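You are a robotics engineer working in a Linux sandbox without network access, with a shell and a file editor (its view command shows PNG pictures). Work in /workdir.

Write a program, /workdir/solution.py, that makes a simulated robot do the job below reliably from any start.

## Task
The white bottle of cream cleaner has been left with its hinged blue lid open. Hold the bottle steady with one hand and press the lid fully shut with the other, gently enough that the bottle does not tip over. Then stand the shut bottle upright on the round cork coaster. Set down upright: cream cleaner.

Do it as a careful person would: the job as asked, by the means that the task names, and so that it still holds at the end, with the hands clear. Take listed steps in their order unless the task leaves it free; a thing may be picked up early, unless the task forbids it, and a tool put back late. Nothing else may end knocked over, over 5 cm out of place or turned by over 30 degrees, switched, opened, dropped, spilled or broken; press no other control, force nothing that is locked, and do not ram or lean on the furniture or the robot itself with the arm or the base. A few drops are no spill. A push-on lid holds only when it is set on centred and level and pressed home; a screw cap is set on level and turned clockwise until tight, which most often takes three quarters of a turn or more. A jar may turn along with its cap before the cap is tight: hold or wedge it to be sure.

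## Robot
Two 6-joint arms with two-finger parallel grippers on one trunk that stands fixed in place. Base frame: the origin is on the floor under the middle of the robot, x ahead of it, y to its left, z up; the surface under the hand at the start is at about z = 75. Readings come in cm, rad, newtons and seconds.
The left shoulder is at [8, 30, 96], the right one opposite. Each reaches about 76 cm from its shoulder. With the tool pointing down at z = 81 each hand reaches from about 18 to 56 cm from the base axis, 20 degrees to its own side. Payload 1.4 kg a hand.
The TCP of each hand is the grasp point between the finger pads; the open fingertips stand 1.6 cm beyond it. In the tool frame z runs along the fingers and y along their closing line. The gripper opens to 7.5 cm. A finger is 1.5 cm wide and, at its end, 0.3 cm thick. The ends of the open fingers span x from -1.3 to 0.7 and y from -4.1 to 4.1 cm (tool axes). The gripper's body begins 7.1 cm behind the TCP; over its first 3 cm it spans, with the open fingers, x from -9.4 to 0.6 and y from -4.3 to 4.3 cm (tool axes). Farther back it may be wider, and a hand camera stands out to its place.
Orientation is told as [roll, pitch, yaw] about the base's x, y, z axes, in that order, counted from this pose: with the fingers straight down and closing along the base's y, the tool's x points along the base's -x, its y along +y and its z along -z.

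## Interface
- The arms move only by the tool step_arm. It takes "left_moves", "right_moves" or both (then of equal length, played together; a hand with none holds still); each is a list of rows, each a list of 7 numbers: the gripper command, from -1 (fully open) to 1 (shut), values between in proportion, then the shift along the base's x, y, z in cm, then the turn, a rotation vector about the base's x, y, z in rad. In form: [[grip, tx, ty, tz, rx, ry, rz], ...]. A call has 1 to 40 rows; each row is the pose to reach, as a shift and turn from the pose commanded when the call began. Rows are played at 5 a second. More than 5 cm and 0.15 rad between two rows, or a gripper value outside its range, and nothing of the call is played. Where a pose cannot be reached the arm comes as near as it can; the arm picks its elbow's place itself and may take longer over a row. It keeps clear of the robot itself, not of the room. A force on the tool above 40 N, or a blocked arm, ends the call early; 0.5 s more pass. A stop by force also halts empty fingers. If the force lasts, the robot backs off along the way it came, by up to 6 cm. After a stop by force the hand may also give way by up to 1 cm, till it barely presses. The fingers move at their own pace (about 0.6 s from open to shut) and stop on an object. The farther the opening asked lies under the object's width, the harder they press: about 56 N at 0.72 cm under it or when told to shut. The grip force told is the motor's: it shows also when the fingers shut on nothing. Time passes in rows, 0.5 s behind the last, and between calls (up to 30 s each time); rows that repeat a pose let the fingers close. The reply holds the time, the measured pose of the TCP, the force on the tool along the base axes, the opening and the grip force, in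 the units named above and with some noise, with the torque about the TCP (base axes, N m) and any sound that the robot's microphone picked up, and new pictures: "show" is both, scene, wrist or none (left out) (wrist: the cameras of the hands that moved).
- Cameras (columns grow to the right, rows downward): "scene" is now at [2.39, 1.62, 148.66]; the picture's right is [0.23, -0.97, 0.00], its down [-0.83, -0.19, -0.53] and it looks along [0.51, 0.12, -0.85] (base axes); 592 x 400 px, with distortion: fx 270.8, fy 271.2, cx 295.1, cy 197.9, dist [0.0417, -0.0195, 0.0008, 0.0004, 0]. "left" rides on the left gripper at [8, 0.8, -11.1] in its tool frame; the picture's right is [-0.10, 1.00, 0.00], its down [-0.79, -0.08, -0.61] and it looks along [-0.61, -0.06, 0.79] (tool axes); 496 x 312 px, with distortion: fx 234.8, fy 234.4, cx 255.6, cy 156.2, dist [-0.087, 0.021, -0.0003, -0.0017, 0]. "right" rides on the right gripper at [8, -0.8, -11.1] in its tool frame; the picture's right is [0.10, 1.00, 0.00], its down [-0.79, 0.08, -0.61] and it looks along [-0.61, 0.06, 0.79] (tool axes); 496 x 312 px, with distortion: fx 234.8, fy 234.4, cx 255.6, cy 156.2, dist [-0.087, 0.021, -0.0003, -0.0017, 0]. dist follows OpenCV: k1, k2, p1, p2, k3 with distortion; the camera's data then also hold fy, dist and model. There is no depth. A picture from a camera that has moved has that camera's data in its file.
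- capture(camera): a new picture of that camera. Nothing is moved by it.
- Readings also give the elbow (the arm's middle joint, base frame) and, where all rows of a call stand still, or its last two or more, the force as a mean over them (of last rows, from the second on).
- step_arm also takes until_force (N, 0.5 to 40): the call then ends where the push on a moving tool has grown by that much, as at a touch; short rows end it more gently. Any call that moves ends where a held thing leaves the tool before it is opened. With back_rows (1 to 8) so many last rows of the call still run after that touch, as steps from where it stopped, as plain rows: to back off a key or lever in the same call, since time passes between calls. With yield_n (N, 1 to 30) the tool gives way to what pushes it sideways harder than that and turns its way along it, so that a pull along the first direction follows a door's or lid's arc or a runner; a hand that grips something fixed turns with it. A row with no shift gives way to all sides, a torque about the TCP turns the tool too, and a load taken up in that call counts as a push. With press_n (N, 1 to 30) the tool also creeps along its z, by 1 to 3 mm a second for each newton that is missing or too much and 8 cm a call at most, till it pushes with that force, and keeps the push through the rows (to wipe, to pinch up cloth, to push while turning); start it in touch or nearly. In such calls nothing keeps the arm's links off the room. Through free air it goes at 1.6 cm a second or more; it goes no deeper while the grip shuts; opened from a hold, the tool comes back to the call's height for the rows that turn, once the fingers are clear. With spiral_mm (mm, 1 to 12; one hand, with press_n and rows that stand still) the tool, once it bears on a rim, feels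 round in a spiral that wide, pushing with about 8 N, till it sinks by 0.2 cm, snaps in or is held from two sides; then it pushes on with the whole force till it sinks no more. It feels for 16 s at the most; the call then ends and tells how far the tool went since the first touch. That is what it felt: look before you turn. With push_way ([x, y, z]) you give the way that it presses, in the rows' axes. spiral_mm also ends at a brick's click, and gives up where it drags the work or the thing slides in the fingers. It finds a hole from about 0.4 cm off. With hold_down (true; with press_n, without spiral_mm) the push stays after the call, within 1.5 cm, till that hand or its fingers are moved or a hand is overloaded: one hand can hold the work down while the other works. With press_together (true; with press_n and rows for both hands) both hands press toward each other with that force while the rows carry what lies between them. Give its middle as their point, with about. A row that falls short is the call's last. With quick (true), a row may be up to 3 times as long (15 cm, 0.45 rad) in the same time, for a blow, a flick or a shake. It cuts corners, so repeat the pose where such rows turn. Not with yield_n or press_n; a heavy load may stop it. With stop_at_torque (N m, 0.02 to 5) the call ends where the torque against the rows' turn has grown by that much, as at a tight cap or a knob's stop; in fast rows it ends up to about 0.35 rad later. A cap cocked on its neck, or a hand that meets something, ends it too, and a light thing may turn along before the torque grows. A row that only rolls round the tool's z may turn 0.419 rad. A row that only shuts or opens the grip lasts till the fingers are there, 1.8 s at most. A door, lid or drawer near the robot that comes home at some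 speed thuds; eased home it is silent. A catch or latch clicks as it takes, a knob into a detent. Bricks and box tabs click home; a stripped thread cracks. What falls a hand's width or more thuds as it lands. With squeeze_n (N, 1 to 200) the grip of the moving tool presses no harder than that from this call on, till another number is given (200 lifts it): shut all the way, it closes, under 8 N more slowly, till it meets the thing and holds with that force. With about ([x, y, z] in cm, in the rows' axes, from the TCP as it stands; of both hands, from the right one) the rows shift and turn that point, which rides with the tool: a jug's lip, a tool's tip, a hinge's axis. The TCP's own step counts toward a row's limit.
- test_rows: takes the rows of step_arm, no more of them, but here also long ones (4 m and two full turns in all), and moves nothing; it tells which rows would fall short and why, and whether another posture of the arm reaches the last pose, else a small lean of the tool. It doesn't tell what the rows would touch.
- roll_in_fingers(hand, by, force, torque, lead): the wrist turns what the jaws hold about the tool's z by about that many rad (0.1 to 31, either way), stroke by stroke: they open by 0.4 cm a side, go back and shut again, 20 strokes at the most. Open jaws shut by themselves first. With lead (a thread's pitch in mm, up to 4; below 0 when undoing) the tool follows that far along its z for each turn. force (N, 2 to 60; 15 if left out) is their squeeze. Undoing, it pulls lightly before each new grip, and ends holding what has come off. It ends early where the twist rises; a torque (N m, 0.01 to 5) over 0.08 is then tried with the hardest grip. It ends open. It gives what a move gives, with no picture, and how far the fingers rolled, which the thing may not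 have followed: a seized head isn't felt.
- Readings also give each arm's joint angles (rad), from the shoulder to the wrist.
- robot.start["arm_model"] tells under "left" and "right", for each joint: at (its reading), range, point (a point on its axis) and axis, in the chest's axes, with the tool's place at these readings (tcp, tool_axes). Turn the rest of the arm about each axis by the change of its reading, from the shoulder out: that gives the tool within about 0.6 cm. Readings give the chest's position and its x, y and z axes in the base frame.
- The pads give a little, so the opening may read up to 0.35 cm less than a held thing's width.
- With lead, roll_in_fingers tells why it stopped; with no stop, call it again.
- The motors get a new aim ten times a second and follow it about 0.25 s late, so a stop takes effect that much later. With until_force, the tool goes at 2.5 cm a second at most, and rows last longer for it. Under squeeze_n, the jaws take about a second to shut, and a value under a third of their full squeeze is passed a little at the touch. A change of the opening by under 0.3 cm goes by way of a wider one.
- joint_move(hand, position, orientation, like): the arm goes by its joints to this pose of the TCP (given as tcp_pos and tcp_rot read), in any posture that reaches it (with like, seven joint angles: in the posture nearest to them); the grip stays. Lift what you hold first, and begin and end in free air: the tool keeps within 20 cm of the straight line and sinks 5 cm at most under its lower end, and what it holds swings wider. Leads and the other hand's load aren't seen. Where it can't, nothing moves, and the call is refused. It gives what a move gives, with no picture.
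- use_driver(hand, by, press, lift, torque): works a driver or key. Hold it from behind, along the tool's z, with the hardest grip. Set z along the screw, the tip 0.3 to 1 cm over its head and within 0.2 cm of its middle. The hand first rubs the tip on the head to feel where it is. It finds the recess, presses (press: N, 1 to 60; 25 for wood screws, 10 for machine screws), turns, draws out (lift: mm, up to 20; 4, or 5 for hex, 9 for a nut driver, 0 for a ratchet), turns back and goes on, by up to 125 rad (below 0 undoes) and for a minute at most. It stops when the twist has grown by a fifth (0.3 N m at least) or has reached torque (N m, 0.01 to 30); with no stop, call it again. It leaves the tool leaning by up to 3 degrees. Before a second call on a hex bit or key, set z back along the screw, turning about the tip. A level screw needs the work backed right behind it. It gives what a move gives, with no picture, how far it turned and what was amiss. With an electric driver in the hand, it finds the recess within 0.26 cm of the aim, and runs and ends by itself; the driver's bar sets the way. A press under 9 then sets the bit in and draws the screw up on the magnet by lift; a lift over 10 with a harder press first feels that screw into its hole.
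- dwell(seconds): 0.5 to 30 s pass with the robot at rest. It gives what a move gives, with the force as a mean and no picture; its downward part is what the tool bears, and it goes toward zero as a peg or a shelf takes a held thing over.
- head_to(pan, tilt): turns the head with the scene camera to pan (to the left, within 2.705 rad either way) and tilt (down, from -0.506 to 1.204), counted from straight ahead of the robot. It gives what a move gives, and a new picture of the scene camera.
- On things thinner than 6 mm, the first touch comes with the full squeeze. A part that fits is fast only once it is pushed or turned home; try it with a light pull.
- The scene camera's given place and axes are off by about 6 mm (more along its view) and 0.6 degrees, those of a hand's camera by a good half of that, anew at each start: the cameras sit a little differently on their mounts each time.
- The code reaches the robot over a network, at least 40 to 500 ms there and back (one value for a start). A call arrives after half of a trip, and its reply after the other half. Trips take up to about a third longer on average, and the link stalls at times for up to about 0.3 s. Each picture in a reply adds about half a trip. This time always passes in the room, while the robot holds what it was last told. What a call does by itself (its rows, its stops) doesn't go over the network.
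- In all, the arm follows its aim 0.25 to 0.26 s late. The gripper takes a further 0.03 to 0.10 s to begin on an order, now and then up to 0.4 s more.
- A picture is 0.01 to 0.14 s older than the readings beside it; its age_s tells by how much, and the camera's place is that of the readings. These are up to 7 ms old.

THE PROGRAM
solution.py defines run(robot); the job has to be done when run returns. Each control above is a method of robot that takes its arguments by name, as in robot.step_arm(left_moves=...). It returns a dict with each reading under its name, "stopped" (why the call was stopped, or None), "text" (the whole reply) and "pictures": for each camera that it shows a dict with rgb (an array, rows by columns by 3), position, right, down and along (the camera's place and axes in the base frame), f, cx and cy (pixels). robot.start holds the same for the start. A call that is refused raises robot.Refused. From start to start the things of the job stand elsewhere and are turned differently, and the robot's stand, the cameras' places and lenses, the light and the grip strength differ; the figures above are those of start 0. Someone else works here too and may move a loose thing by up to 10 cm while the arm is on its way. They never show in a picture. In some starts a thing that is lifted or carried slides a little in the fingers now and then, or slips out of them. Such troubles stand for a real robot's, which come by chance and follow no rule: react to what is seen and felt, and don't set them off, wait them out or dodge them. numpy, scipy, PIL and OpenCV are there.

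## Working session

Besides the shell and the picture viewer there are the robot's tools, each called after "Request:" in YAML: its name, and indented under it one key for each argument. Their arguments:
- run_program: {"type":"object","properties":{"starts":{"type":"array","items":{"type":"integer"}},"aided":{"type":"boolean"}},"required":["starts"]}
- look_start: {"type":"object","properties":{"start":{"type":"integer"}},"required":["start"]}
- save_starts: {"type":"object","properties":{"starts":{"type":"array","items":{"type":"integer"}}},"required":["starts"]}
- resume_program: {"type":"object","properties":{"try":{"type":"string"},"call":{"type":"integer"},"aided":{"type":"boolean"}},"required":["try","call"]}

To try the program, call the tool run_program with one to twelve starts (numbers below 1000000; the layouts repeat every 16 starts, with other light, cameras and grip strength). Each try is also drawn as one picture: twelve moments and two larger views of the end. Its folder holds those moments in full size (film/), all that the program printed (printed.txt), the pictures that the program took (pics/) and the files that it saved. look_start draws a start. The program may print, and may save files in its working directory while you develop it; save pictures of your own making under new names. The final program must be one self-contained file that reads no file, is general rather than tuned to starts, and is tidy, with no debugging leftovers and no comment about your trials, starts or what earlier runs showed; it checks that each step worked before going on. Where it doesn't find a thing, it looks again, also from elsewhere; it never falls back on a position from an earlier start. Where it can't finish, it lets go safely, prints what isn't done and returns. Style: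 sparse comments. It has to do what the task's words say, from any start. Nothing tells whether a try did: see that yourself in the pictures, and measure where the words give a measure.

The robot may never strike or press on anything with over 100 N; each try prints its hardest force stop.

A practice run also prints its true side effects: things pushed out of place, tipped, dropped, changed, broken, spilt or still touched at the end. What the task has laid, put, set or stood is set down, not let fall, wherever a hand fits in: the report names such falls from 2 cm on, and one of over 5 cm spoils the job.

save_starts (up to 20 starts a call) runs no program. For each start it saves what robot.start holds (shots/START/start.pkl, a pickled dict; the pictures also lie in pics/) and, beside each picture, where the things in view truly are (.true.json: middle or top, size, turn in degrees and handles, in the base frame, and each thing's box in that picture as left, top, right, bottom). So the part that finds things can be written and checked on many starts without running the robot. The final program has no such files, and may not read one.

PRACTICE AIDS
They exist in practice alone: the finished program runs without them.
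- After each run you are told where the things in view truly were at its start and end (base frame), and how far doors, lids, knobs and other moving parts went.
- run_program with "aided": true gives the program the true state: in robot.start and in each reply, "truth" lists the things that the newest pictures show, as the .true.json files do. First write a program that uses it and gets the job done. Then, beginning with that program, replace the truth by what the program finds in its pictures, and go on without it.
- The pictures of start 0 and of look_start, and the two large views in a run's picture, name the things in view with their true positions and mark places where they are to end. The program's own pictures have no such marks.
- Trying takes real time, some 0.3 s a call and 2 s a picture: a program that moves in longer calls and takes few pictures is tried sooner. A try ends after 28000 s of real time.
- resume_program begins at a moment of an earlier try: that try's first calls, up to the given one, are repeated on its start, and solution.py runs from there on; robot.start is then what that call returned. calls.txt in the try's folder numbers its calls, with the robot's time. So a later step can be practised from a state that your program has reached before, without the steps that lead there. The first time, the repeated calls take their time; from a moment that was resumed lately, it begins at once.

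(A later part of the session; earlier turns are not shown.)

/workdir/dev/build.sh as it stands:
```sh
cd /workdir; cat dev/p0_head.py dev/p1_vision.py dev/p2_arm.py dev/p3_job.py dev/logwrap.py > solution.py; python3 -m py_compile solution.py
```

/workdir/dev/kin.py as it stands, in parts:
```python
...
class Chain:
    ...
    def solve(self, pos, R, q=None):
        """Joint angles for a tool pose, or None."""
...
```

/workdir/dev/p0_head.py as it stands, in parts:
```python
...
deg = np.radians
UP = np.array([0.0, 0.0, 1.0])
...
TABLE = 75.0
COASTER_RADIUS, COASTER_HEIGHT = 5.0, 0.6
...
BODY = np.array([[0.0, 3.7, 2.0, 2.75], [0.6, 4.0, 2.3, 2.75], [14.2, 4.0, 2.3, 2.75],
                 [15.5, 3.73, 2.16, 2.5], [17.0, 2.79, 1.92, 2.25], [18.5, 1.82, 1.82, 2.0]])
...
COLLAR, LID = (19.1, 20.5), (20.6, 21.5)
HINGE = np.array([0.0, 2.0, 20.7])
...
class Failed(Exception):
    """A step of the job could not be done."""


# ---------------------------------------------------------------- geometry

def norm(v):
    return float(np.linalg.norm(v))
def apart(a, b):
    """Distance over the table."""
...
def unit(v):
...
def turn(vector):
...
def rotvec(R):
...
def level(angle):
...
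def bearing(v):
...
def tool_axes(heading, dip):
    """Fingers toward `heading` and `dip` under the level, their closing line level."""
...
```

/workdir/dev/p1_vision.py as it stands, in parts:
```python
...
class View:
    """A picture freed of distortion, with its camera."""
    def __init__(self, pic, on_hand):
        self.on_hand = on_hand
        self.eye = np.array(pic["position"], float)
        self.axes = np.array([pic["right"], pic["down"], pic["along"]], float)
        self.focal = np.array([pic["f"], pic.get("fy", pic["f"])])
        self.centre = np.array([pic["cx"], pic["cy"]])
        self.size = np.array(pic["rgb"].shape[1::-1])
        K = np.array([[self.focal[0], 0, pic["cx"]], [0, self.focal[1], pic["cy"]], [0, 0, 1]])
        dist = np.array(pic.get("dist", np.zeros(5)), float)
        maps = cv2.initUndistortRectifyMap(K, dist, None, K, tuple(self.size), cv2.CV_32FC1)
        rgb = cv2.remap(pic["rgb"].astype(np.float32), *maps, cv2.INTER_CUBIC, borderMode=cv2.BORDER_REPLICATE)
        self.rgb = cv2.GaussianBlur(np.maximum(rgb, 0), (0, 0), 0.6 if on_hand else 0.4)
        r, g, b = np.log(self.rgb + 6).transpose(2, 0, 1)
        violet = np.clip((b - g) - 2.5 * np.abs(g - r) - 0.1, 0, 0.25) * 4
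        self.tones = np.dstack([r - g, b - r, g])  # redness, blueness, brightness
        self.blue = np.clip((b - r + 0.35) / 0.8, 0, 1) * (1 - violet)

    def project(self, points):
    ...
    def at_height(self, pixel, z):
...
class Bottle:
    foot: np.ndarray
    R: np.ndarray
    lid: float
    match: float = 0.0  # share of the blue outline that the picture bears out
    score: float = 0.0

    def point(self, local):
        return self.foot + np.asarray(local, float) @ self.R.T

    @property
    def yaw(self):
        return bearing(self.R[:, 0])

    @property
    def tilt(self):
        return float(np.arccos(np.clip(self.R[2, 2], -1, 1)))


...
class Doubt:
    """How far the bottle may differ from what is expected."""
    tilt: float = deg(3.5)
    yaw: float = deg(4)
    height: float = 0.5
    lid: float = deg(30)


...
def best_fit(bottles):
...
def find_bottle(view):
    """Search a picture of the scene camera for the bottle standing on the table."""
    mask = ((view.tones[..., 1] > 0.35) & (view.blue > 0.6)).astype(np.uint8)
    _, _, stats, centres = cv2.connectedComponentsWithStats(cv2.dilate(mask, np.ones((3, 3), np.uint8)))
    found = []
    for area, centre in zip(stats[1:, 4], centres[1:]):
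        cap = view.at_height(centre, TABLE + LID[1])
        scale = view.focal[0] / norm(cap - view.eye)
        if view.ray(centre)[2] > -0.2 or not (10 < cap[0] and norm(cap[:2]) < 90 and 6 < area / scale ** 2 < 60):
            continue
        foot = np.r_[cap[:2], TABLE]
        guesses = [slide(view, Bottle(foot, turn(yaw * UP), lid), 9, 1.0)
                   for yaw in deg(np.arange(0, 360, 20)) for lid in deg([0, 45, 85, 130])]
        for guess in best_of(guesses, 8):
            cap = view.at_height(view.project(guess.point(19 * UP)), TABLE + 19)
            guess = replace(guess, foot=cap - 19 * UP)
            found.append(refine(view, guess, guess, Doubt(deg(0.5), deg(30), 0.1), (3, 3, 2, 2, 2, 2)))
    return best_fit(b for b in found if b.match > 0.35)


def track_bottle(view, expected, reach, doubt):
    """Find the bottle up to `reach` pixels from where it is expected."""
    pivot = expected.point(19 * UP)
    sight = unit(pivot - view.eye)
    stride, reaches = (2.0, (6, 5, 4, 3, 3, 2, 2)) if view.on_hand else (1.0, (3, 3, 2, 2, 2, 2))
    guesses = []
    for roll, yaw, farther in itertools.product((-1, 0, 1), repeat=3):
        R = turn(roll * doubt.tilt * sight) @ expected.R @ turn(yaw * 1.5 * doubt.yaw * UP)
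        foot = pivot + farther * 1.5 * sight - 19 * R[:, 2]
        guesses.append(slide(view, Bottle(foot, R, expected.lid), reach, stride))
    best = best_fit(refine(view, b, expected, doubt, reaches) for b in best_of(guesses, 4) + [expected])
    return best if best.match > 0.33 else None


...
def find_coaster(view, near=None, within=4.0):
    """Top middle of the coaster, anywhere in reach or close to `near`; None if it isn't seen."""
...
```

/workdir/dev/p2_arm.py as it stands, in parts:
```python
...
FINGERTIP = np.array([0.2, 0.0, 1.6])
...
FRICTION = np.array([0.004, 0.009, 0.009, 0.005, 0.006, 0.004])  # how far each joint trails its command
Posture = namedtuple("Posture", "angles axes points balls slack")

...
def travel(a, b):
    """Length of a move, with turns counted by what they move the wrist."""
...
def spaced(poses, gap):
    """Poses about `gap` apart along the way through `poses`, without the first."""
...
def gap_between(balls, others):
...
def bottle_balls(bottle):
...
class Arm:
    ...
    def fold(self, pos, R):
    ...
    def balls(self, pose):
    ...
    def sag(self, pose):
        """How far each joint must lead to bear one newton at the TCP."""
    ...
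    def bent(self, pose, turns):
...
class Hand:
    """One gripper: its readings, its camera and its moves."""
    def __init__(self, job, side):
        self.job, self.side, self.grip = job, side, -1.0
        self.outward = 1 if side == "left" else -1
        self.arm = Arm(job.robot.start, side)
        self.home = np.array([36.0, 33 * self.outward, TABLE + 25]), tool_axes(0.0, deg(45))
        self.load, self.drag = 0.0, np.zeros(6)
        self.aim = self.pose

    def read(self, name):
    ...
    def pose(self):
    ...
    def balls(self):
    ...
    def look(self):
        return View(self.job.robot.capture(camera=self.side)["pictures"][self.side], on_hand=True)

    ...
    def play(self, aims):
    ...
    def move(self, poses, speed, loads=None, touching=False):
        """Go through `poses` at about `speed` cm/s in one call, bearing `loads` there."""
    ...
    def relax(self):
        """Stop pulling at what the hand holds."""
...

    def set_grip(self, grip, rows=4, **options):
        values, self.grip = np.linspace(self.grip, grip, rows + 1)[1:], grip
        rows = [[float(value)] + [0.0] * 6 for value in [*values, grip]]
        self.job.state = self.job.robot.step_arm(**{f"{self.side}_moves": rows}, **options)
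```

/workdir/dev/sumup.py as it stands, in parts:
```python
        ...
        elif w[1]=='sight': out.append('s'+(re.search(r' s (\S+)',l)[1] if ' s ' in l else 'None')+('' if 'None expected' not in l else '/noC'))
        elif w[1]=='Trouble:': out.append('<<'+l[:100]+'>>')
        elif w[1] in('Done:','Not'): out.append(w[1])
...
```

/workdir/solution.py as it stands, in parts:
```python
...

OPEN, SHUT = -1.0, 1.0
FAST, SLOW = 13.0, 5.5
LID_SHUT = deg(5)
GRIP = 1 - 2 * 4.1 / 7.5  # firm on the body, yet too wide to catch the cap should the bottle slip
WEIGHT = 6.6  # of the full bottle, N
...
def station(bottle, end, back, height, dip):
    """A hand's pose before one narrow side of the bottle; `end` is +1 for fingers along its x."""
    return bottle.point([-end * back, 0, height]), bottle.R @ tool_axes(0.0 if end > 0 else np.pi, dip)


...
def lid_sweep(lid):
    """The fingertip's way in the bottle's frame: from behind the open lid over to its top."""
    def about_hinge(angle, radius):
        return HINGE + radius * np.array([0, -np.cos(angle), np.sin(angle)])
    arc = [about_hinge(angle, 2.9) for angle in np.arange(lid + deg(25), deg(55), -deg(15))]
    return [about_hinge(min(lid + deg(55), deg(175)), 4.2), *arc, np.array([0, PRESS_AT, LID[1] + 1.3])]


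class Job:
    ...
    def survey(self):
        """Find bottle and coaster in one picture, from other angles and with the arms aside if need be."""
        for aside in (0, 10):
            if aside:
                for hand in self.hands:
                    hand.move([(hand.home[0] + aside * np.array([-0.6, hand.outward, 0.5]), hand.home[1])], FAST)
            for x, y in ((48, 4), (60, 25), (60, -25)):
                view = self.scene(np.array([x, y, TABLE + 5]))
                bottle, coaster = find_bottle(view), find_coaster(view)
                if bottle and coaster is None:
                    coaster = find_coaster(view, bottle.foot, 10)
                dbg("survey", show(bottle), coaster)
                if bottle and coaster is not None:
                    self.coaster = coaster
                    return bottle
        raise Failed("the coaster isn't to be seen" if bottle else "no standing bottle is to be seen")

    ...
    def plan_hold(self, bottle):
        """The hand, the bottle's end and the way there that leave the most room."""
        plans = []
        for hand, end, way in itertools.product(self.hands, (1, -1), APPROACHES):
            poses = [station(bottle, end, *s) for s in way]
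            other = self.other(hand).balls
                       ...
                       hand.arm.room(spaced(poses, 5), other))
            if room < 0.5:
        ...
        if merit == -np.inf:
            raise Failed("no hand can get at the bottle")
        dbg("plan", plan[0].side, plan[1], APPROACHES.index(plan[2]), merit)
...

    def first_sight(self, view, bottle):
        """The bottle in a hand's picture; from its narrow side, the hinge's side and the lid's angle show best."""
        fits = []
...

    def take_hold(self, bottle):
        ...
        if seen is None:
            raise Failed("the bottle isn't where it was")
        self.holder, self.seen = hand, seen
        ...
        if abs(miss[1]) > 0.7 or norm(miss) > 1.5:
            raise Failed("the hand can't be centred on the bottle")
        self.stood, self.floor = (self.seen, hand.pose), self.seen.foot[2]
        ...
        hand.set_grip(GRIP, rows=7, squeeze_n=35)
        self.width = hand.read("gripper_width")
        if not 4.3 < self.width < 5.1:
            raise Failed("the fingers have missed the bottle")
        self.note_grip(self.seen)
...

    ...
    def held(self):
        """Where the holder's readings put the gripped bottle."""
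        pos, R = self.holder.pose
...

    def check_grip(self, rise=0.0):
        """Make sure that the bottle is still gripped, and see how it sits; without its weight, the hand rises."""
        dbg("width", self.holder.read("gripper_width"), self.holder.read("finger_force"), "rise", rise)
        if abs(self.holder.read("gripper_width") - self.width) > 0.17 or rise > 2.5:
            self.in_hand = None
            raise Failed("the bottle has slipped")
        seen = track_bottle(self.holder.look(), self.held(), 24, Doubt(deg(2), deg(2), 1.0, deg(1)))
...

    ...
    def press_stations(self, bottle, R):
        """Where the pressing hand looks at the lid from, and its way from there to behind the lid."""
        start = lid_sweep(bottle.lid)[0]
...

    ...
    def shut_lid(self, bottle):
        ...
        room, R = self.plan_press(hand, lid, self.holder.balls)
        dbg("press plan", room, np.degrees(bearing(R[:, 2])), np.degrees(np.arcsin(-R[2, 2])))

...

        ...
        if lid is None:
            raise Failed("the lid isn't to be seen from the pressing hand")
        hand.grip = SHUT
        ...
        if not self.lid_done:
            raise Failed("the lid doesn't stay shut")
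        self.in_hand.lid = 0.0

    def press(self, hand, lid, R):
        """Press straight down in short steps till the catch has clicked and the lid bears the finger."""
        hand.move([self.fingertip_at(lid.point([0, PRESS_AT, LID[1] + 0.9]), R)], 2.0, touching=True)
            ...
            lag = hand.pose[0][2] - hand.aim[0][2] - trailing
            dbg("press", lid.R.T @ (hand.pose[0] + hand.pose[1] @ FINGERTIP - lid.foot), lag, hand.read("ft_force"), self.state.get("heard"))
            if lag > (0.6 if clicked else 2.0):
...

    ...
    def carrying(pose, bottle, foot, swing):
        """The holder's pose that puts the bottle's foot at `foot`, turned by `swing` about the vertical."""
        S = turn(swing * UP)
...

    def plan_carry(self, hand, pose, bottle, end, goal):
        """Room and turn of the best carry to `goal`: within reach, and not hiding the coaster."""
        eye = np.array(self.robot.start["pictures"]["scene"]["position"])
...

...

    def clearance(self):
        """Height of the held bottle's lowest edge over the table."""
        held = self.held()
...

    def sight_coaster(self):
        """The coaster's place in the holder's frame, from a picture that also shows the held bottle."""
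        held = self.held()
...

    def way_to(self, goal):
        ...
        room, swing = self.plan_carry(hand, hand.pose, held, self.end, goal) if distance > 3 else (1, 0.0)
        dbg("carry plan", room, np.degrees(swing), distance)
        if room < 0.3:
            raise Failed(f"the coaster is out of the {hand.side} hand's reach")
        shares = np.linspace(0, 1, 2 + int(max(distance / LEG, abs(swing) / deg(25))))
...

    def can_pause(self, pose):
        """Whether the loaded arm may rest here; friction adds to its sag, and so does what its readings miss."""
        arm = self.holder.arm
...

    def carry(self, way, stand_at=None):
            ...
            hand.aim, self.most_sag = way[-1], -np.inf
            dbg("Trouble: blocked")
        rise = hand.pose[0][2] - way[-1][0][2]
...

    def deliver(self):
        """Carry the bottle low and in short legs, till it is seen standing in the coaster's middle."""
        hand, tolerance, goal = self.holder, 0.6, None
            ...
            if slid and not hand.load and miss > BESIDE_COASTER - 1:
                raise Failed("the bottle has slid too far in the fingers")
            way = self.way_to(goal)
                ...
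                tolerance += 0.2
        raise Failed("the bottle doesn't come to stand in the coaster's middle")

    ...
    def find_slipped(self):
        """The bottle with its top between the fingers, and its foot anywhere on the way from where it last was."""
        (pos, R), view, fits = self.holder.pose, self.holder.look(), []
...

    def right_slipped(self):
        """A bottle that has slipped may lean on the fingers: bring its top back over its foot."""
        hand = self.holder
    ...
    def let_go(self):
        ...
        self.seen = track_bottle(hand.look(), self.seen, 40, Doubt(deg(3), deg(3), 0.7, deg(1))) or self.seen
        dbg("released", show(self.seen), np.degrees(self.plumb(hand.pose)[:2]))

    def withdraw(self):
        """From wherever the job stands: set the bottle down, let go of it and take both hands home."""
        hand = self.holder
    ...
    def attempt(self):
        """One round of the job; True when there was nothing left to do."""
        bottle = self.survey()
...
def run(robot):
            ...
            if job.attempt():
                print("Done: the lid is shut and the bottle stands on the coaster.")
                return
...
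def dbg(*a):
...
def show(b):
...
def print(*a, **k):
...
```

```bash
cd /workdir && cat > dev/p3_job.py <<'EOF'


# ---------------------------------------------------------------- the job

OPEN, SHUT = -1.0, 1.0
GRIP = 1 - 2 * 4.1 / 7.5  # firm on the body, yet too wide to catch the cap should the bottle slip
FAST, SLOW = 13.0, 5.5
LID_SHUT = deg(5)
PRESS_AT = -0.7  # the bottle's y at which the lid is pressed
WEIGHT = 6.6  # of the full bottle, N
CARRY_HEIGHT, LEG = 2.5, 4.5
MOST_SAG = 8.3  # an arm that rests much farther under its command counts as blocked
# Ways to the bottle's narrow side, as stations of: distance before its axis, height, dip of the fingers.
HOLD = (0.0, 12.0, deg(15))
APPROACHES = [[(15, 19, deg(28)), (8, 15.5, deg(20)), HOLD],
              [(11, 21, deg(33)), (7, 17, deg(24)), HOLD],
              [(8, 24, deg(40)), (6, 19.5, deg(28)), HOLD]]


def station(bottle, end, back, height, dip):
    """A hand's pose before one narrow side of the bottle; `end` is +1 for fingers along its x."""
    return bottle.point([-end * back, 0, height]), bottle.R @ tool_axes(0.0 if end > 0 else np.pi, dip)


def upright(foot, yaw, lid=0.0):
    return Bottle(np.array(foot, float), turn(yaw * UP), lid)


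def ground(foot, coaster):
    """Height over the table of what the bottle stands on there."""
    return COASTER_HEIGHT if apart(foot, coaster) < COASTER_RADIUS + BODY[0, 2] else 0.0


def carried(pose, bottle, foot, swing):
    """The holder's pose that puts the bottle's foot at `foot`, turned by `swing` about the vertical."""
    S = turn(swing * UP)
    return foot + S @ (pose[0] - bottle.foot), S @ pose[1]


def fingertip_at(point, R):
    return point - R @ FINGERTIP, R


def lid_sweep(lid):
    """The fingertip's way in the bottle's frame: from behind the open lid over to its top."""
    def about_hinge(angle, radius):
        return HINGE + radius * np.array([0, -np.cos(angle), np.sin(angle)])
    arc = [about_hinge(angle, 2.9) for angle in np.arange(lid + deg(25), deg(55), -deg(15))]
    return [about_hinge(min(lid + deg(55), deg(175)), 4.2), *arc, np.array([0, PRESS_AT, LID[1] + 1.3])]


def press_stations(bottle, R):
    """Where the pressing hand looks at the lid from, and its way from there to behind the lid."""
    start, before = lid_sweep(bottle.lid)[0], -7 * level(bearing(R[:, 2]))
    points = (bottle.point(25 * UP) + before, bottle.point(28 * UP) + 0.6 * before,
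              bottle.point([0, start[1], 28]), bottle.point(start))
    return [fingertip_at(point, R) for point in points]


def plan_press(hand, bottle, holder_balls):
    """The room that the pressing hand has at best, and its orientation for that."""
    plans, obstacles = [], np.r_[holder_balls, bottle_balls(bottle)]
    for heading, dip in itertools.product(deg(np.arange(-10, 121, 10)) * -hand.outward, deg([48, 38, 28])):
        R = tool_axes(heading, dip)
        poses = press_stations(bottle, R) + [fingertip_at(bottle.point([0, PRESS_AT, LID[1]]), R)]
        room = hand.arm.room(poses, holder_balls) + 1
        if room > 0:
            room = min(room, hand.arm.room(spaced([hand.pose, poses[0]], 8), obstacles) + 1)
        hinge_ahead = bottle.R[:, 1] @ level(heading)
        plans.append((min(room, 3.5) + 1.5 * dip - 0.6 * abs(hinge_ahead) - 0.5 * max(hinge_ahead, 0), room, R))
    return max(plans, key=lambda p: p[0])[1:]


class Job:
    def __init__(self, robot):
        self.robot, self.state = robot, robot.start
        self.eye = np.array(robot.start["pictures"]["scene"]["position"], float)
        self.hands = [Hand(self, "left"), Hand(self, "right")]
        self.coaster = None  # as the scene camera has it
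        self.lid_done = self.placed = False
        self.holder, self.end, self.way = None, 1, APPROACHES[0]
        self.presser_way = []
        self.most_shift, self.most_sag = 5.0, MOST_SAG
        self.in_hand = self.width = None  # the gripped bottle in the holder's tool frame, and the opening
        # In the frame of the holder's readings:
        self.seen = None  # the bottle at the last look
        self.stood = None  # the bottle and the hand's pose when it took hold
        self.floor = TABLE
        self.scene_shift = np.zeros(3)  # what to add to a place seen by the scene camera

    def other(self, hand):
        return self.hands[hand is self.hands[0]]

    # ---- looking

    def scene(self, at):
        sight = at - self.eye
        tilt = min(np.arctan2(-sight[2], norm(sight[:2])), 1.2)
        self.state = self.robot.head_to(pan=bearing(at), tilt=float(tilt))
        return View(self.state["pictures"]["scene"], on_hand=False)

    def survey(self):
        """Find bottle and coaster in one picture, from other angles and with the arms aside if need be."""
        missing = "no standing bottle is to be seen"
        for aside in (0, 10):
            if aside:
                for hand in self.hands:
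                    hand.move([(hand.home[0] + aside * np.array([-0.6, hand.outward, 0.5]), hand.home[1])], FAST)
            for x, y in ((48, 4), (60, 25), (60, -25)):
                view = self.scene(np.array([x, y, TABLE + 5]))
                bottle, coaster = find_bottle(view), find_coaster(view)
                dbg("survey", show(bottle), coaster)
                if bottle is None:
                    continue
                missing = "the coaster isn't to be seen"
                if coaster is None:
                    coaster = find_coaster(view, bottle.foot, 10)
                if coaster is not None:
                    self.coaster, middle = coaster, bottle.point(12 * UP)
                    shift = view.at_height(view.project(middle), middle[2] + ground(bottle.foot, coaster)) - middle
                    return replace(bottle, foot=bottle.foot + shift)
        raise Failed(missing)

    # ---- taking hold

    def plan_hold(self, bottle):
        """The hand, the bottle's end and the way there that leave the most room."""
        plans = []
        for hand, end, way in itertools.product(self.hands, (1, -1), APPROACHES):
            poses = [station(bottle, end, *stop) for stop in way]
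            other = self.other(hand).balls
            room = min(hand.arm.room(spaced([hand.pose, poses[0]], 6), np.r_[other, bottle_balls(bottle)]) + 1,
                       hand.arm.room(spaced(poses, 5), other))
            if room > 0.5 and not self.lid_done:
                room = min(room, plan_press(self.other(hand), bottle, hand.arm.balls(poses[-1]))[0])
            if room > 0.5:
                delivers = self.plan_carry(hand, poses[-1], bottle, end, self.coaster)[0] > 0.5
                inward = -hand.outward * poses[-1][1][1, 2]
                plans.append((min(room, 4) + 2 * delivers + 0.5 * inward - 0.7 * APPROACHES.index(way), hand, end, way))
        if not plans:
            raise Failed("no hand can get at the bottle")
        return max(plans, key=lambda p: p[0])[1:]

    def first_sight(self, view, bottle):
        """The bottle in a hand's picture; from its narrow side, the hinge's side and the lid's angle show best."""
        lids = [0.0] if self.lid_done else deg([0, 40, 80, 120])
        seen = best_fit(track_bottle(view, upright(bottle.foot + 0.5 * UP, bottle.yaw + flip, lid), 40, Doubt(), 0.5)
                        for flip, lid in itertools.product((0, np.pi), lids))
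        dbg("first", show(seen))
        if seen is None or apart(seen.point(19 * UP), bottle.foot) > self.most_shift:
            self.most_shift += 1
            raise Failed("the bottle isn't where it was")
        return seen

    def take_hold(self, bottle):
        hand, end, self.way = self.plan_hold(bottle)
        dbg("plan", hand.side, end, APPROACHES.index(self.way))
        hand.move([station(bottle, end, *self.way[0])], FAST)
        self.seen, self.holder = self.first_sight(hand.look(), bottle), hand
        self.end = end if self.seen.R[:, 0] @ bottle.R[:, 0] > 0 else -end
        for stop, slack, least in zip(self.way[1:], (2.5, 1), (0.5, 0.35)):
            for _ in range(3):
                hand.move([station(self.seen, self.end, *stop)], SLOW)
                self.see_again(14, Doubt(deg(1.5), deg(2), 0.4, deg(5)), least)
                (pos, R), (aim, aim_R) = hand.pose, station(self.seen, self.end, *stop)
                miss, skew = self.seen.R.T @ (pos - aim), norm(rotvec(R @ aim_R.T))
                dbg("at", stop[0], show(self.seen), "miss", miss, np.degrees(skew))
                if (np.abs(miss) < slack * np.array([0.6, 0.25, 0.9])).all() and skew < slack * deg(1.8):
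                    break
        if abs(miss[1]) > 0.7 or norm(miss) > 1.5:
            raise Failed("the hand can't be centred on the bottle")
        self.stood, self.floor = (self.seen, hand.pose), self.seen.foot[2] - (bottle.foot[2] - TABLE)
        self.scene_shift = self.seen.point(HOLD[1] * UP) - bottle.point(HOLD[1] * UP)
        self.close_grip()

    def see_again(self, reach, doubt, least=0.33):
        seen = track_bottle(self.holder.look(), self.seen, reach, doubt, least)
        if seen is None:
            raise Failed("the bottle isn't where it was")
        self.seen = seen

    def close_grip(self):
        self.holder.set_grip(GRIP, rows=7, squeeze_n=35)
        self.width = self.holder.read("gripper_width")
        if not 4.3 < self.width < 5.1:
            raise Failed("the fingers have missed the bottle")
        self.note_grip(self.seen)
        self.check_grip()

    def note_grip(self, seen):
        pos, R = self.holder.pose
        self.seen, self.in_hand = seen, replace(seen, foot=R.T @ (seen.foot - pos), R=R.T @ seen.R)

    def held(self):
        """Where the holder's readings put the gripped bottle."""
        pos, R = self.holder.pose
        return replace(self.in_hand, foot=pos + R @ self.in_hand.foot, R=R @ self.in_hand.R)

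    def check_grip(self, rise=0.0):
        """Make sure that the bottle is still gripped, and see how it sits; without its weight, the hand rises."""
        dbg("width", self.holder.read("gripper_width"), self.holder.read("finger_force"), "rise", rise)
        if abs(self.holder.read("gripper_width") - self.width) > 0.17 or rise > 2.5:
            self.in_hand = None
            raise Slipped("the bottle has slipped")
        seen = track_bottle(self.holder.look(), self.held(), 24, Doubt(deg(2), deg(2), 1.0, deg(1)))
        dbg("grip", show(seen), seen and seen.R.T @ (self.holder.pose[0] - seen.foot))
        self.note_grip(seen or self.held())

    # ---- shutting the lid

    def shut_lid(self, bottle):
        hand = self.other(self.holder)
        # The holder has seen the bottle last and knows its turn and lid best; the scene camera knows its height.
        lid = upright(bottle.foot + self.scene_shift * [0.5, 0.5, 0] + 0.5 * UP, self.seen.yaw, self.seen.lid)
        _, R = plan_press(hand, lid, self.holder.arm.balls(station(lid, self.end, *HOLD)))
        dbg("press plan", _, np.degrees(bearing(R[:, 2])), np.degrees(np.arcsin(-R[2, 2])))

        def see(expected, reach, doubt, angles):
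            view = hand.look()
            seen = best_fit(track_bottle(view, replace(expected, lid=angle), reach, doubt, 0.25) for angle in angles)
            dbg("lid", show(seen), seen and seen.R.T @ (hand.pose[0] + hand.pose[1] @ FINGERTIP - seen.foot))
            return seen

        self.presser_way = [hand.pose]
        hand.move(press_stations(lid, R)[:1], FAST)
        self.presser_way.append(hand.pose)
        lid = see(lid, 40, Doubt(lid=deg(4)), [lid.lid])
        if lid is None:
            raise Failed("the lid isn't to be seen from the pressing hand")
        hand.grip = SHUT
        untouched, touched = (Doubt(deg(1.5), deg(1.5), 0.4, deg(swing)) for swing in (4, 15))
        for _ in range(3):
            self.check_grip()
            stations = press_stations(lid, R)
            self.presser_way[2:] = stations[1:2]
            hand.move(stations[1:], SLOW)
            lid = see(lid, 14, untouched, [lid.lid]) or lid
            hand.move([fingertip_at(lid.point(point), R) for point in lid_sweep(lid.lid)], 3.0)
            lid = see(lid, 10, touched, [min(lid.lid, deg(25))]) or lid
            clicked = self.press(hand, lid, R)
            hand.move([fingertip_at(lid.point([0, PRESS_AT, 24]), R), stations[0]], SLOW)
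            seen = see(lid, 14, touched, deg([0, 20, 50, 80]))
            dbg("after", clicked, show(seen))
            lid = seen or lid
            self.lid_done = lid.lid < (2.5 if clicked else 1) * LID_SHUT if seen else clicked
            if self.lid_done:
                break
        self.presser_way[1:] = []
        self.clear_presser()
        if not self.lid_done:
            raise Failed("the lid doesn't stay shut")
        self.in_hand.lid = 0.0

    def press(self, hand, lid, R):
        """Press straight down in short steps till the catch has clicked and the lid bears the finger."""
        hand.move([fingertip_at(lid.point([0, PRESS_AT, LID[1] + 0.9]), R)], 2.0, touching=True)
        clicked, trailing = False, hand.pose[0][2] - hand.aim[0][2]
        for _ in range(12):
            clicked |= "click" in str(self.state.get("heard"))
            lag = hand.pose[0][2] - hand.aim[0][2] - trailing
            dbg("press", lid.R.T @ (hand.pose[0] + hand.pose[1] @ FINGERTIP - lid.foot), lag, hand.read("ft_force"), self.state.get("heard"))
            if lag > (0.6 if clicked else 2.0):
                break
            hand.play([(hand.aim[0] - depth * UP, hand.aim[1]) for depth in (0.2, 0.4)])
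        return clicked

    def clear_presser(self):
        if self.presser_way:
            way, self.presser_way = self.presser_way[::-1], []
            self.other(self.holder).grip = OPEN
            self.other(self.holder).move(way, FAST)

    # ---- carrying

    def plan_carry(self, hand, pose, bottle, end, goal):
        """Room and turn of the best carry to `goal`: within reach, and not hiding the coaster."""
        other, plans = self.other(hand).balls, []
        foot = np.r_[goal[:2], bottle.foot[2] + COASTER_HEIGHT]
        sight = np.c_[np.linspace(foot - 3 * level(bearing(foot)), self.eye, 25), np.full(25, 2.0)]
        for swing in deg(np.arange(-100, 101, 10)):
            last = carried(pose, bottle, foot, swing)
            out = station(upright(foot, bottle.yaw + swing), end, *APPROACHES[0][1])
            room = hand.arm.room([last, out, hand.arm.bent(last, (WEIGHT + 2) * hand.arm.sag(last))], other)
            if room > 0:
                room = min(room, hand.arm.room(spaced([pose, last], 8), other) + 1)
            clear = gap_between(hand.arm.balls(last), sight)
            plans.append((2 * min(room, 3) + 0.6 * min(clear, 2) - abs(swing), room, swing))
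        return max(plans)[1:]

    def plumb(self, pose):
        """The true vertical as the holder's readings have it at `pose`; they err in pitch and in the wrist's roll."""
        bottle, first = self.stood
        then, now = (np.cross(self.holder.arm.fold(*p).axes[[3, 5]], UP) for p in (first, pose))
        errors = np.linalg.solve(then @ then.T + 0.03 * np.eye(2), then @ bottle.R[:, 2])
        return unit(bottle.R[:, 2] + errors @ (now - then))

    def plumbed(self, bottle, foot):
        return replace(bottle, foot=foot, R=turn(np.cross(bottle.R[:, 2], self.plumb(self.holder.pose))) @ bottle.R)

    def hovering(self, foot, swing):
        """The holder's pose that has the bottle upright, just over `foot` and turned by `swing`."""
        foot = np.r_[foot[:2], self.floor + CARRY_HEIGHT]
        pos, R = carried(self.holder.pose, self.held(), foot, swing)
        S = turn(np.cross(R @ self.in_hand.R[:, 2], self.plumb((pos, R))))
        return foot + S @ (pos - foot), S @ R

    def clearance(self):
        """Height of the held bottle's lowest edge over the table."""
        held = self.held()
        return held.foot[2] - self.floor - BODY[0, 1] * norm(held.R[:, 2] - self.plumb(self.holder.pose))

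    def sight_coaster(self):
        """The coaster's place in the holder's frame, from a picture that also shows the held bottle."""
        held = self.held()
        foot = held.foot - self.scene_shift
        foot[2] = TABLE + (self.clearance() - 0.5 if self.holder.load else ground(foot, self.coaster))
        view = self.scene((foot + self.coaster) / 2 + 8 * UP)
        bottle = track_bottle(view, upright(foot, held.yaw), 18, Doubt(deg(2), deg(4), 0.2, deg(1)))
        if bottle and bottle.score > 20:
            self.scene_shift = held.foot - bottle.foot
        for search in ((self.coaster,), (), (self.coaster, 11)):
            coaster = find_coaster(view, *search)
            if coaster is not None:
                self.coaster = coaster
                break
        dbg("sight", show(bottle), coaster, "expected", foot)
        return self.coaster + self.scene_shift

    def can_pause(self, pose):
        """Whether the loaded arm may rest here; friction adds to its sag, and so does what its readings miss."""
        arm = self.holder.arm
        return 1.3 * norm(arm.bent(pose, WEIGHT * arm.sag(pose))[0] - pose[0]) + self.floor - TABLE < self.most_sag

    def carry(self, way, stand_on=None):
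        """Take the bottle along `way`; it ends in the air, or standing `stand_on` over the table."""
        hand, load = self.holder, self.holder.load or WEIGHT
        way = way if hand.load else [hand.pose, *way]
        loads = [load] * len(way)
        if stand_on is not None:
            way += 2 * [(way[-1][0] + (stand_on - CARRY_HEIGHT) * UP, way[-1][1])]
            loads += [load, 0.0]
        try:
            hand.move(way, 4.0, loads, touching=stand_on is not None)
        except Failed as stop:
            if "blocked" not in str(stop):
                self.in_hand = None
                if "left the tool" in str(stop):
                    raise Slipped("the bottle has slipped out") from stop
                raise
            # The stop has reset the command to the pose in the air, so the bottle has sunk onto the table.
            hand.aim, self.most_sag = way[-1], -np.inf
            dbg("Trouble: blocked")
        rise = hand.pose[0][2] - way[-1][0][2]
        if not hand.load or rise > 2.5:
            hand.relax()
        self.check_grip(rise)
        dbg("clearance", self.clearance())

    def carry_leg(self, goal):
        """Lift the bottle, or take it a leg nearer to `goal`; where the arm can't rest in the air, it sets it down."""
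        hand, held = self.holder, self.held()
        slid = -self.in_hand.foot @ self.in_hand.R[:, 2] > HOLD[1] + 2.3
        if slid and not hand.load:
            raise Slipped("the bottle has slid too far in the fingers")
        distance = apart(goal, held.foot)
        room, swing = self.plan_carry(hand, hand.pose, held, self.end, goal) if distance > 3 else (1, 0.0)
        dbg("carry plan", room, np.degrees(swing), distance)
        if room < 0.3:
            raise Failed(f"the coaster is out of the {hand.side} hand's reach")
        legs = 1 + int(max(distance / LEG, abs(swing) / deg(25)))
        foot = held.foot + (goal - held.foot) / legs
        way = [self.hovering(foot, swing / legs)]
        if not hand.load or self.clearance() < COASTER_HEIGHT + 1.1:
            way.insert(0, self.hovering(held.foot, 0.0))
        if self.can_pause(way[0]) and not slid and not (hand.load and distance < 2):
            self.carry(way[:1])
        else:
            self.carry(way, stand_on=ground(foot, goal))

    def deliver(self):
        """Carry the bottle low and in short legs, till it is seen standing in the coaster's middle."""
        hand, tolerance, goal = self.holder, 0.6, None
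        self.check_grip()
        for _ in range(40):
            if not hand.load or apart(goal, self.held().foot) < 2:
                goal = self.sight_coaster()
            miss = apart(goal, self.held().foot)
            dbg("miss", miss, float(hand.load))
            if not hand.load and miss < 2:
                if miss < tolerance:
                    return
                tolerance += 0.3
            try:
                self.carry_leg(goal)
            except Slipped as trouble:
                print("Taking a new grip:", trouble)
                self.regrip()
        raise Failed("the bottle doesn't come to stand in the coaster's middle")

    # ---- letting go

    def find_slipped(self):
        """The bottle with its top between the fingers, and its foot anywhere on the way from where it last was."""
        (pos, R), view, fits = self.holder.pose, self.holder.look(), []
        plumb = self.plumb((pos, R))
        last, under = np.r_[self.seen.foot[:2], self.floor], pos - (pos[2] - self.floor) * plumb
        for foot in np.linspace(last, under, 2 + int(1.2 * apart(last, under))):
            z = unit(pos - foot)
            y = unit(np.cross(z, self.end * R[:, 2]))
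            guess = Bottle(foot + BODY[0, 2] * norm(z - plumb) * UP, np.column_stack([np.cross(y, z), y, z]), 0.0)
            fits.append(track_bottle(view, guess, 40, Doubt(deg(5), deg(4), 1.0, deg(1))))
        return best_fit(fits), self.plumbed(guess, under)

    def right_slipped(self):
        """A bottle that has slipped may lean on the fingers: bring its top back over its foot."""
        hand = self.holder
        for _ in range(4):
            seen, assumed = self.find_slipped()
            dbg("slipped", show(seen), np.degrees(self.plumb(hand.pose)[:2]))
            self.seen = self.plumbed(seen, np.r_[seen.foot[:2], self.floor]) if seen else assumed
            if not seen or norm(seen.R[:, 2] - self.seen.R[:, 2]) < deg(3.5):
                return
            pos, R = hand.pose
            hand.move([(self.seen.point(seen.R.T @ (pos - seen.foot)), R)], 2.5)

    def let_go(self):
        hand = self.holder
        if self.in_hand and hand.load:
            foot = self.held().foot
            self.carry([self.hovering(foot, 0.0)], stand_on=ground(foot - self.scene_shift, self.coaster))
        if self.in_hand:
            self.seen, self.in_hand = self.plumbed(self.held(), self.held().foot), None
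        else:
            hand.relax()
            self.right_slipped()
        hand.set_grip(OPEN, rows=8)

    def regrip(self):
        """Take the bottle anew where it stands; the open fingers stay round it, so that it can't topple."""
        self.let_go()
        for _ in range(2):
            self.see_again(40, Doubt(deg(3), deg(3), 0.7, deg(1)))
            dbg("regrip", show(self.seen), np.degrees(self.plumb(self.holder.pose)[:2]))
            self.holder.move([station(self.plumbed(self.seen, self.seen.foot), self.end, *HOLD)], 3.0)
        self.close_grip()

    def withdraw(self):
        """From wherever the job stands: set the bottle down, let go of it and take both hands home."""
        hand = self.holder
        if hand:
            self.clear_presser()
            if hand.grip != OPEN:
                self.let_go()
            seen = track_bottle(hand.look(), self.seen, 40, Doubt(deg(3), deg(3), 0.7, deg(1))) or self.seen
            dbg("released", show(seen))
            back, _, height = seen.R.T @ (hand.pose[0] - seen.foot) * [-self.end, 1, 1]
            way = [station(seen, self.end, b, max(h, height), dip) for b, h, dip in self.way[::-1] if b > back + 2]
            if way:
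                hand.move(way, SLOW)
            self.holder = None
        for hand in self.hands:
            hand.go_home()

    def attempt(self):
        """One round of the job; True when there was nothing left to do."""
        bottle = self.survey()
        self.lid_done = self.lid_done and bottle.lid < deg(30)
        self.placed = apart(bottle.foot, self.coaster) < 1.5
        dbg("off", apart(bottle.foot, self.coaster), bottle.foot - self.coaster)
        if self.lid_done and self.placed:
            return True
        self.take_hold(bottle)
        if not self.lid_done:
            self.shut_lid(bottle)
        self.deliver()
        return False


def run(robot):
    job = Job(robot)
    for rounds_left in reversed(range(8)):
        try:
            job.withdraw()
            if rounds_left and job.attempt():
                print("Done: the lid is shut and the bottle stands on the coaster.")
                return
        except (Failed, robot.Refused) as trouble:
            print("Trouble:", trouble)
    if not job.lid_done:
        print("Not done: the lid isn't shut.")
    if not job.placed:
        print("Not done: the bottle wasn't seen standing on the coaster.")
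EOF
python - <<'EOF'
import re
p='dev/p0_head.py';s=open(p).read()
s=s.replace('''    """A step of the job could not be done."""
''','''    """A step of the job could not be done."""


class Slipped(Failed):
    """The bottle is no longer gripped as it was."""
''')
open(p,'w').write(s)
p='dev/p1_vision.py';s=open(p).read()
s=s.replace('''
    @property
    def tilt(self):
        return float(np.arccos(np.clip(self.R[2, 2], -1, 1)))
''','')
s=s.replace("return best_fit(b for b in found if b.match > 0.35)","return best_fit(b for b in found if b.score > 33)")
s=s.replace('''def track_bottle(view, expected, reach, doubt):
    """Find the bottle up to `reach` pixels from where it is expected."""''','''def track_bottle(view, expected, reach, doubt, least=0.33):
    """Find the bottle up to `reach` pixels from where it is expected, with a match of `least` or more."""''')
s=s.replace("return best if best.match > 0.33 else None","return best if best.match >= least else None")
open(p,'w').write(s)
p='dev/p2_arm.py';s=open(p).read()
s=s.replace('''    def set_grip(self''','''    def go_home(self):
        """Rise over the bottle's top, as far as the arm allows, and go aside."""
        pos, R = self.pose
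        if travel(self.pose, self.home) > 3:
            ways = [[(np.r_[pos[:2], max(pos[2], TABLE + height)], R), self.home] for height in (27, 24.5, 22)]
            self.move(next((way for way in ways if self.arm.room(spaced([self.pose, *way], 5)) > 1), ways[-1]), FAST)

    def set_grip(self''')
s=s.replace("Posture = namedtuple","FAST, SLOW = 13.0, 5.5\nOPEN, SHUT = -1.0, 1.0\nPosture = namedtuple")
s=s.replace("job, side, -1.0","job, side, OPEN")
open(p,'w').write(s)
p='dev/p3_job.py';s=open(p).read()
s=s.replace("OPEN, SHUT = -1.0, 1.0\n","").replace("FAST, SLOW = 13.0, 5.5\n","")
open(p,'w').write(s)
p='dev/sumup.py';s=open(p).read()
s=s.replace("elif w[1]=='Trouble:'","elif w[1]=='off': out.append('off%.1f'%float(w[2]))\n        elif w[1] in('Trouble:','Taking')")
open(p,'w').write(s)
EOF
tail -c 200 dev/p2_arm.py | cat -A | tail -3; sh dev/build.sh; grep -n "\.tilt" solution.py
```

```text
lf.grip, grip, rows + 1)[1:], grip$
        rows = [[float(value)] + [0.0] * 6 for value in [*values, grip]]$
        self.job.state = self.job.robot.step_arm(**{f"{self.side}_moves": rows}, **options)$
268:    spread = np.array([doubt.tilt, doubt.tilt, doubt.yaw, doubt.height, doubt.lid])
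349:        R = turn(roll * doubt.tilt * sight) @ expected.R @ turn(yaw * 1.5 * doubt.yaw * UP)
```

Request:
run_program:
  starts: [1,14,24,9]
  aided: true

```text
start 1: the program ran to its end; ended at 141 s after 73 calls; force stops 0; side effects: coaster was pushed out of place; picture: runs/022_start1/film.png
truly, at the start (base frame, cm): cream cleaner middle [42.1, -5.8, 85.3], turned -180.0 degrees; cream cleaner flip lid middle [42.1, -7.8, 97.7], turned to 80.0 degrees (shut 0.0, open 150.0); coaster top [38.5, 5.4, 75.6], turned -162.0 degrees; mug middle [56.5, -40.0, 79.7], turned -125.0 degrees; coaster middle [38.5, 5.4, 75.3], turned -162.0 degrees; sundries drawer middle [44.7, -45.2, 63.8], slid to 0.0 (shut 0.0, open 31.0); cutlery drawer middle [44.7, 13.5, 63.8], slid to 0.0 (shut 0.0, open 31.0); tea bag middle [57.5, -56.5, 76.1]; saucer middle [57.5, -56.5, 76.0], turned -90.0 degrees; face cloth middle [72.4, 39.3, 76.4], its own corners [[58.9, 34.6, 77.3], [59.1, 43.7, 77.3], [85.3, 43.6, 77.0], [85.0, 34.4, 76.7]], 36% lying open; white tray middle [72.6, 37.9, 75.8], turned -87.0 degrees; water bottle middle [77.4, -18.9, 85.4], turned 162.0 degrees; bottle cap middle [77.4, -18.9, 95.5], turned 162.0 degrees; kettle lid middle [79.1, 9.7, 92.5], turned -13.0 degrees
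truly, at the end (base frame, cm): cream cleaner middle [36.9, 10.1, 85.8], turned 131.0 degrees; cream cleaner flip lid middle [37.0, 10.1, 96.6], turned to -0.0 degrees (shut 0.0, open 150.0); coaster middle [38.0, 10.5, 75.3], turned -172.0 degrees; mug middle [56.5, -40.0, 79.7], turned -125.0 degrees; cutlery drawer middle [44.7, 13.5, 63.8], slid to 0.0 (shut 0.0, open 31.0); sundries drawer middle [44.7, -45.2, 63.8], slid to 0.0 (shut 0.0, open 31.0); tea bag middle [57.5, -56.5, 76.1]; saucer middle [57.5, -56.5, 76.0], turned -90.0 degrees; face cloth middle [72.4, 39.3, 76.4], its own corners [[58.9, 34.6, 77.3], [59.1, 43.7, 77.3], [85.3, 43.6, 77.0], [85.0, 34.4, 76.7]], 36% lying open; white tray middle [72.6, 37.9, 75.8], turned -87.0 degrees; bottle cap middle [77.4, -18.9, 95.5], turned 162.0 degrees
truly, parts that move: cream cleaner flip lid turns from 0 (shut) to 150 (open) degrees: 80 at the start, -0 to 80 on the way, -0 at the end; sundries drawer slides from 0 (shut) to 310 (open) mm: 0 at the start, 0 to 0 on the way, 0 at the end; cutlery drawer slides from 0 (shut) to 310 (open) mm: 0 at the start, 0 to 0 on the way, 0 at the end
Taking a new grip: the bottle has slipped
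Done: the lid is shut and the bottle stands on the coaster.

start 14: the program ran to its end; ended at 130 s after 66 calls; force stops 0; side effects: none; picture: runs/022_start14/film.png
truly, at the start (base frame, cm): cream cleaner middle [52.5, -5.8, 85.3], turned -11.0 degrees; cream cleaner flip lid middle [52.9, -3.8, 97.7], turned to 80.0 degrees (shut 0.0, open 150.0); coaster top [51.5, 20.2, 75.6], turned 63.0 degrees; coaster middle [51.5, 20.2, 75.3], turned 63.0 degrees; mug middle [66.5, -35.0, 79.7], turned -125.0 degrees; sundries drawer middle [54.7, -40.2, 63.8], slid to 0.0 (shut 0.0, open 31.0); cutlery drawer middle [54.7, 18.5, 63.8], slid to 0.0 (shut 0.0, open 31.0); tea bag middle [67.5, -51.5, 76.1]; saucer middle [67.5, -51.5, 76.0], turned -90.0 degrees
truly, at the end (base frame, cm): cream cleaner middle [50.6, 20.4, 85.8], turned -17.0 degrees; cream cleaner flip lid middle [50.6, 20.4, 96.6], turned to -0.0 degrees (shut 0.0, open 150.0); coaster middle [51.6, 20.3, 75.3], turned 63.0 degrees; mug middle [66.5, -35.0, 79.7], turned -125.0 degrees; sundries drawer middle [54.7, -40.2, 63.8], slid to 0.0 (shut 0.0, open 31.0); cutlery drawer middle [54.7, 18.5, 63.8], slid to 0.0 (shut 0.0, open 31.0); tea bag middle [67.5, -51.5, 76.1]; saucer middle [67.5, -51.5, 76.0], turned -90.0 degrees
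truly, parts that move: cream cleaner flip lid turns from 0 (shut) to 150 (open) degrees: 80 at the start, -0 to 80 on the way, -0 at the end; sundries drawer slides from 0 (shut) to 310 (open) mm: 0 at the start, 0 to 0 on the way, 0 at the end; cutlery drawer slides from 0 (shut) to 310 (open) mm: 0 at the start, 0 to 0 on the way, 0 at the end
Done: the lid is shut and the bottle stands on the coaster.

start 24: the program ran to its end; ended at 93 s after 53 calls; force stops 0; side effects: none; picture: runs/022_start24/film.png
truly, at the start (base frame, cm): cream cleaner middle [52.2, -6.6, 85.3], turned 81.0 degrees; cream cleaner flip lid middle [50.2, -6.3, 97.7], turned to 80.0 degrees (shut 0.0, open 150.0); coaster top [52.9, 13.6, 75.6], turned 109.0 degrees; coaster middle [52.9, 13.6, 75.3], turned 109.0 degrees; mug middle [66.5, -40.0, 79.7], turned -125.0 degrees; sundries drawer middle [54.7, -45.2, 63.8], slid to 0.0 (shut 0.0, open 31.0); cutlery drawer middle [54.7, 13.5, 63.8], slid to 0.0 (shut 0.0, open 31.0); tea bag middle [67.5, -56.5, 76.1]; saucer middle [67.5, -56.5, 76.0], turned -90.0 degrees
truly, at the end (base frame, cm): cream cleaner middle [52.7, 14.1, 85.8], turned 80.0 degrees; cream cleaner flip lid middle [52.7, 14.1, 96.6], turned to -0.0 degrees (shut 0.0, open 150.0); coaster top [52.9, 13.8, 75.6], turned 109.0 degrees; coaster middle [52.9, 13.8, 75.3], turned 109.0 degrees; mug middle [66.5, -40.0, 79.7], turned -125.0 degrees; sundries drawer middle [54.7, -45.2, 63.8], slid to 0.0 (shut 0.0, open 31.0)
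truly, parts that move: cream cleaner flip lid turns from 0 (shut) to 150 (open) degrees: 80 at the start, -0 to 80 on the way, -0 at the end; sundries drawer slides from 0 (shut) to 310 (open) mm: 0 at the start, 0 to 0 on the way, 0 at the end; cutlery drawer slides from 0 (shut) to 310 (open) mm: 0 at the start, 0 to 0 on the way, 0 at the end
Done: the lid is shut and the bottle stands on the coaster.

start 9: the program ran to its end; ended at 116 s after 51 calls; force stops 0; side effects: none; picture: runs/022_start9/film.png
truly, at the start (base frame, cm): cream cleaner middle [50.6, -6.5, 85.3], turned 12.0 degrees; cream cleaner flip lid middle [50.2, -4.5, 97.7], turned to 80.0 degrees (shut 0.0, open 150.0); coaster top [42.0, 8.3, 75.6], turned 7.0 degrees; coaster middle [42.0, 8.3, 75.3], turned 7.0 degrees; mug middle [61.5, -40.0, 79.7], turned -125.0 degrees; sundries drawer middle [49.7, -45.2, 63.8], slid to 0.0 (shut 0.0, open 31.0); cutlery drawer middle [49.7, 13.5, 63.8], slid to 0.0 (shut 0.0, open 31.0); tea bag middle [62.5, -56.5, 76.1]; saucer middle [62.5, -56.5, 76.0], turned -90.0 degrees; face cloth middle [77.4, 39.3, 76.4], its own corners [[63.9, 34.6, 77.3], [64.1, 43.7, 77.3], [90.3, 43.6, 77.0], [90.0, 34.4, 76.7]], 36% lying open; white tray middle [77.6, 37.9, 75.8], turned -87.0 degrees; water bottle middle [82.4, -18.9, 85.4], turned 162.0 degrees; bottle cap middle [82.4, -18.9, 95.5], turned 162.0 degrees
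truly, at the end (base frame, cm): cream cleaner middle [42.2, 8.2, 85.8], turned 63.0 degrees; cream cleaner flip lid middle [42.2, 8.2, 96.6], turned to -0.0 degrees (shut 0.0, open 150.0); mug middle [61.5, -40.0, 79.7], turned -125.0 degrees; coaster middle [42.0, 8.4, 75.3], turned 7.0 degrees; sundries drawer middle [49.7, -45.2, 63.8], slid to 0.0 (shut 0.0, open 31.0); tea bag middle [62.5, -56.5, 76.1]; saucer middle [62.5, -56.5, 76.0], turned -90.0 degrees; cutlery drawer middle [49.7, 13.5, 63.8], slid to 0.0 (shut 0.0, open 31.0)
truly, parts that move: cream cleaner flip lid turns from 0 (shut) to 150 (open) degrees: 80 at the start, -0 to 80 on the way, -0 at the end; sundries drawer slides from 0 (shut) to 310 (open) mm: 0 at the start, 0 to 0 on the way, 0 at the end; cutlery drawer slides from 0 (shut) to 310 (open) mm: 0 at the start, 0 to 0 on the way, 0 at the end; kettle switch turns from 0 (shut) to 14 (open) degrees: 0 at the start, 0 to 0 on the way, 0 at the end
Done: the lid is shut and the bottle stands on the coaster.
```

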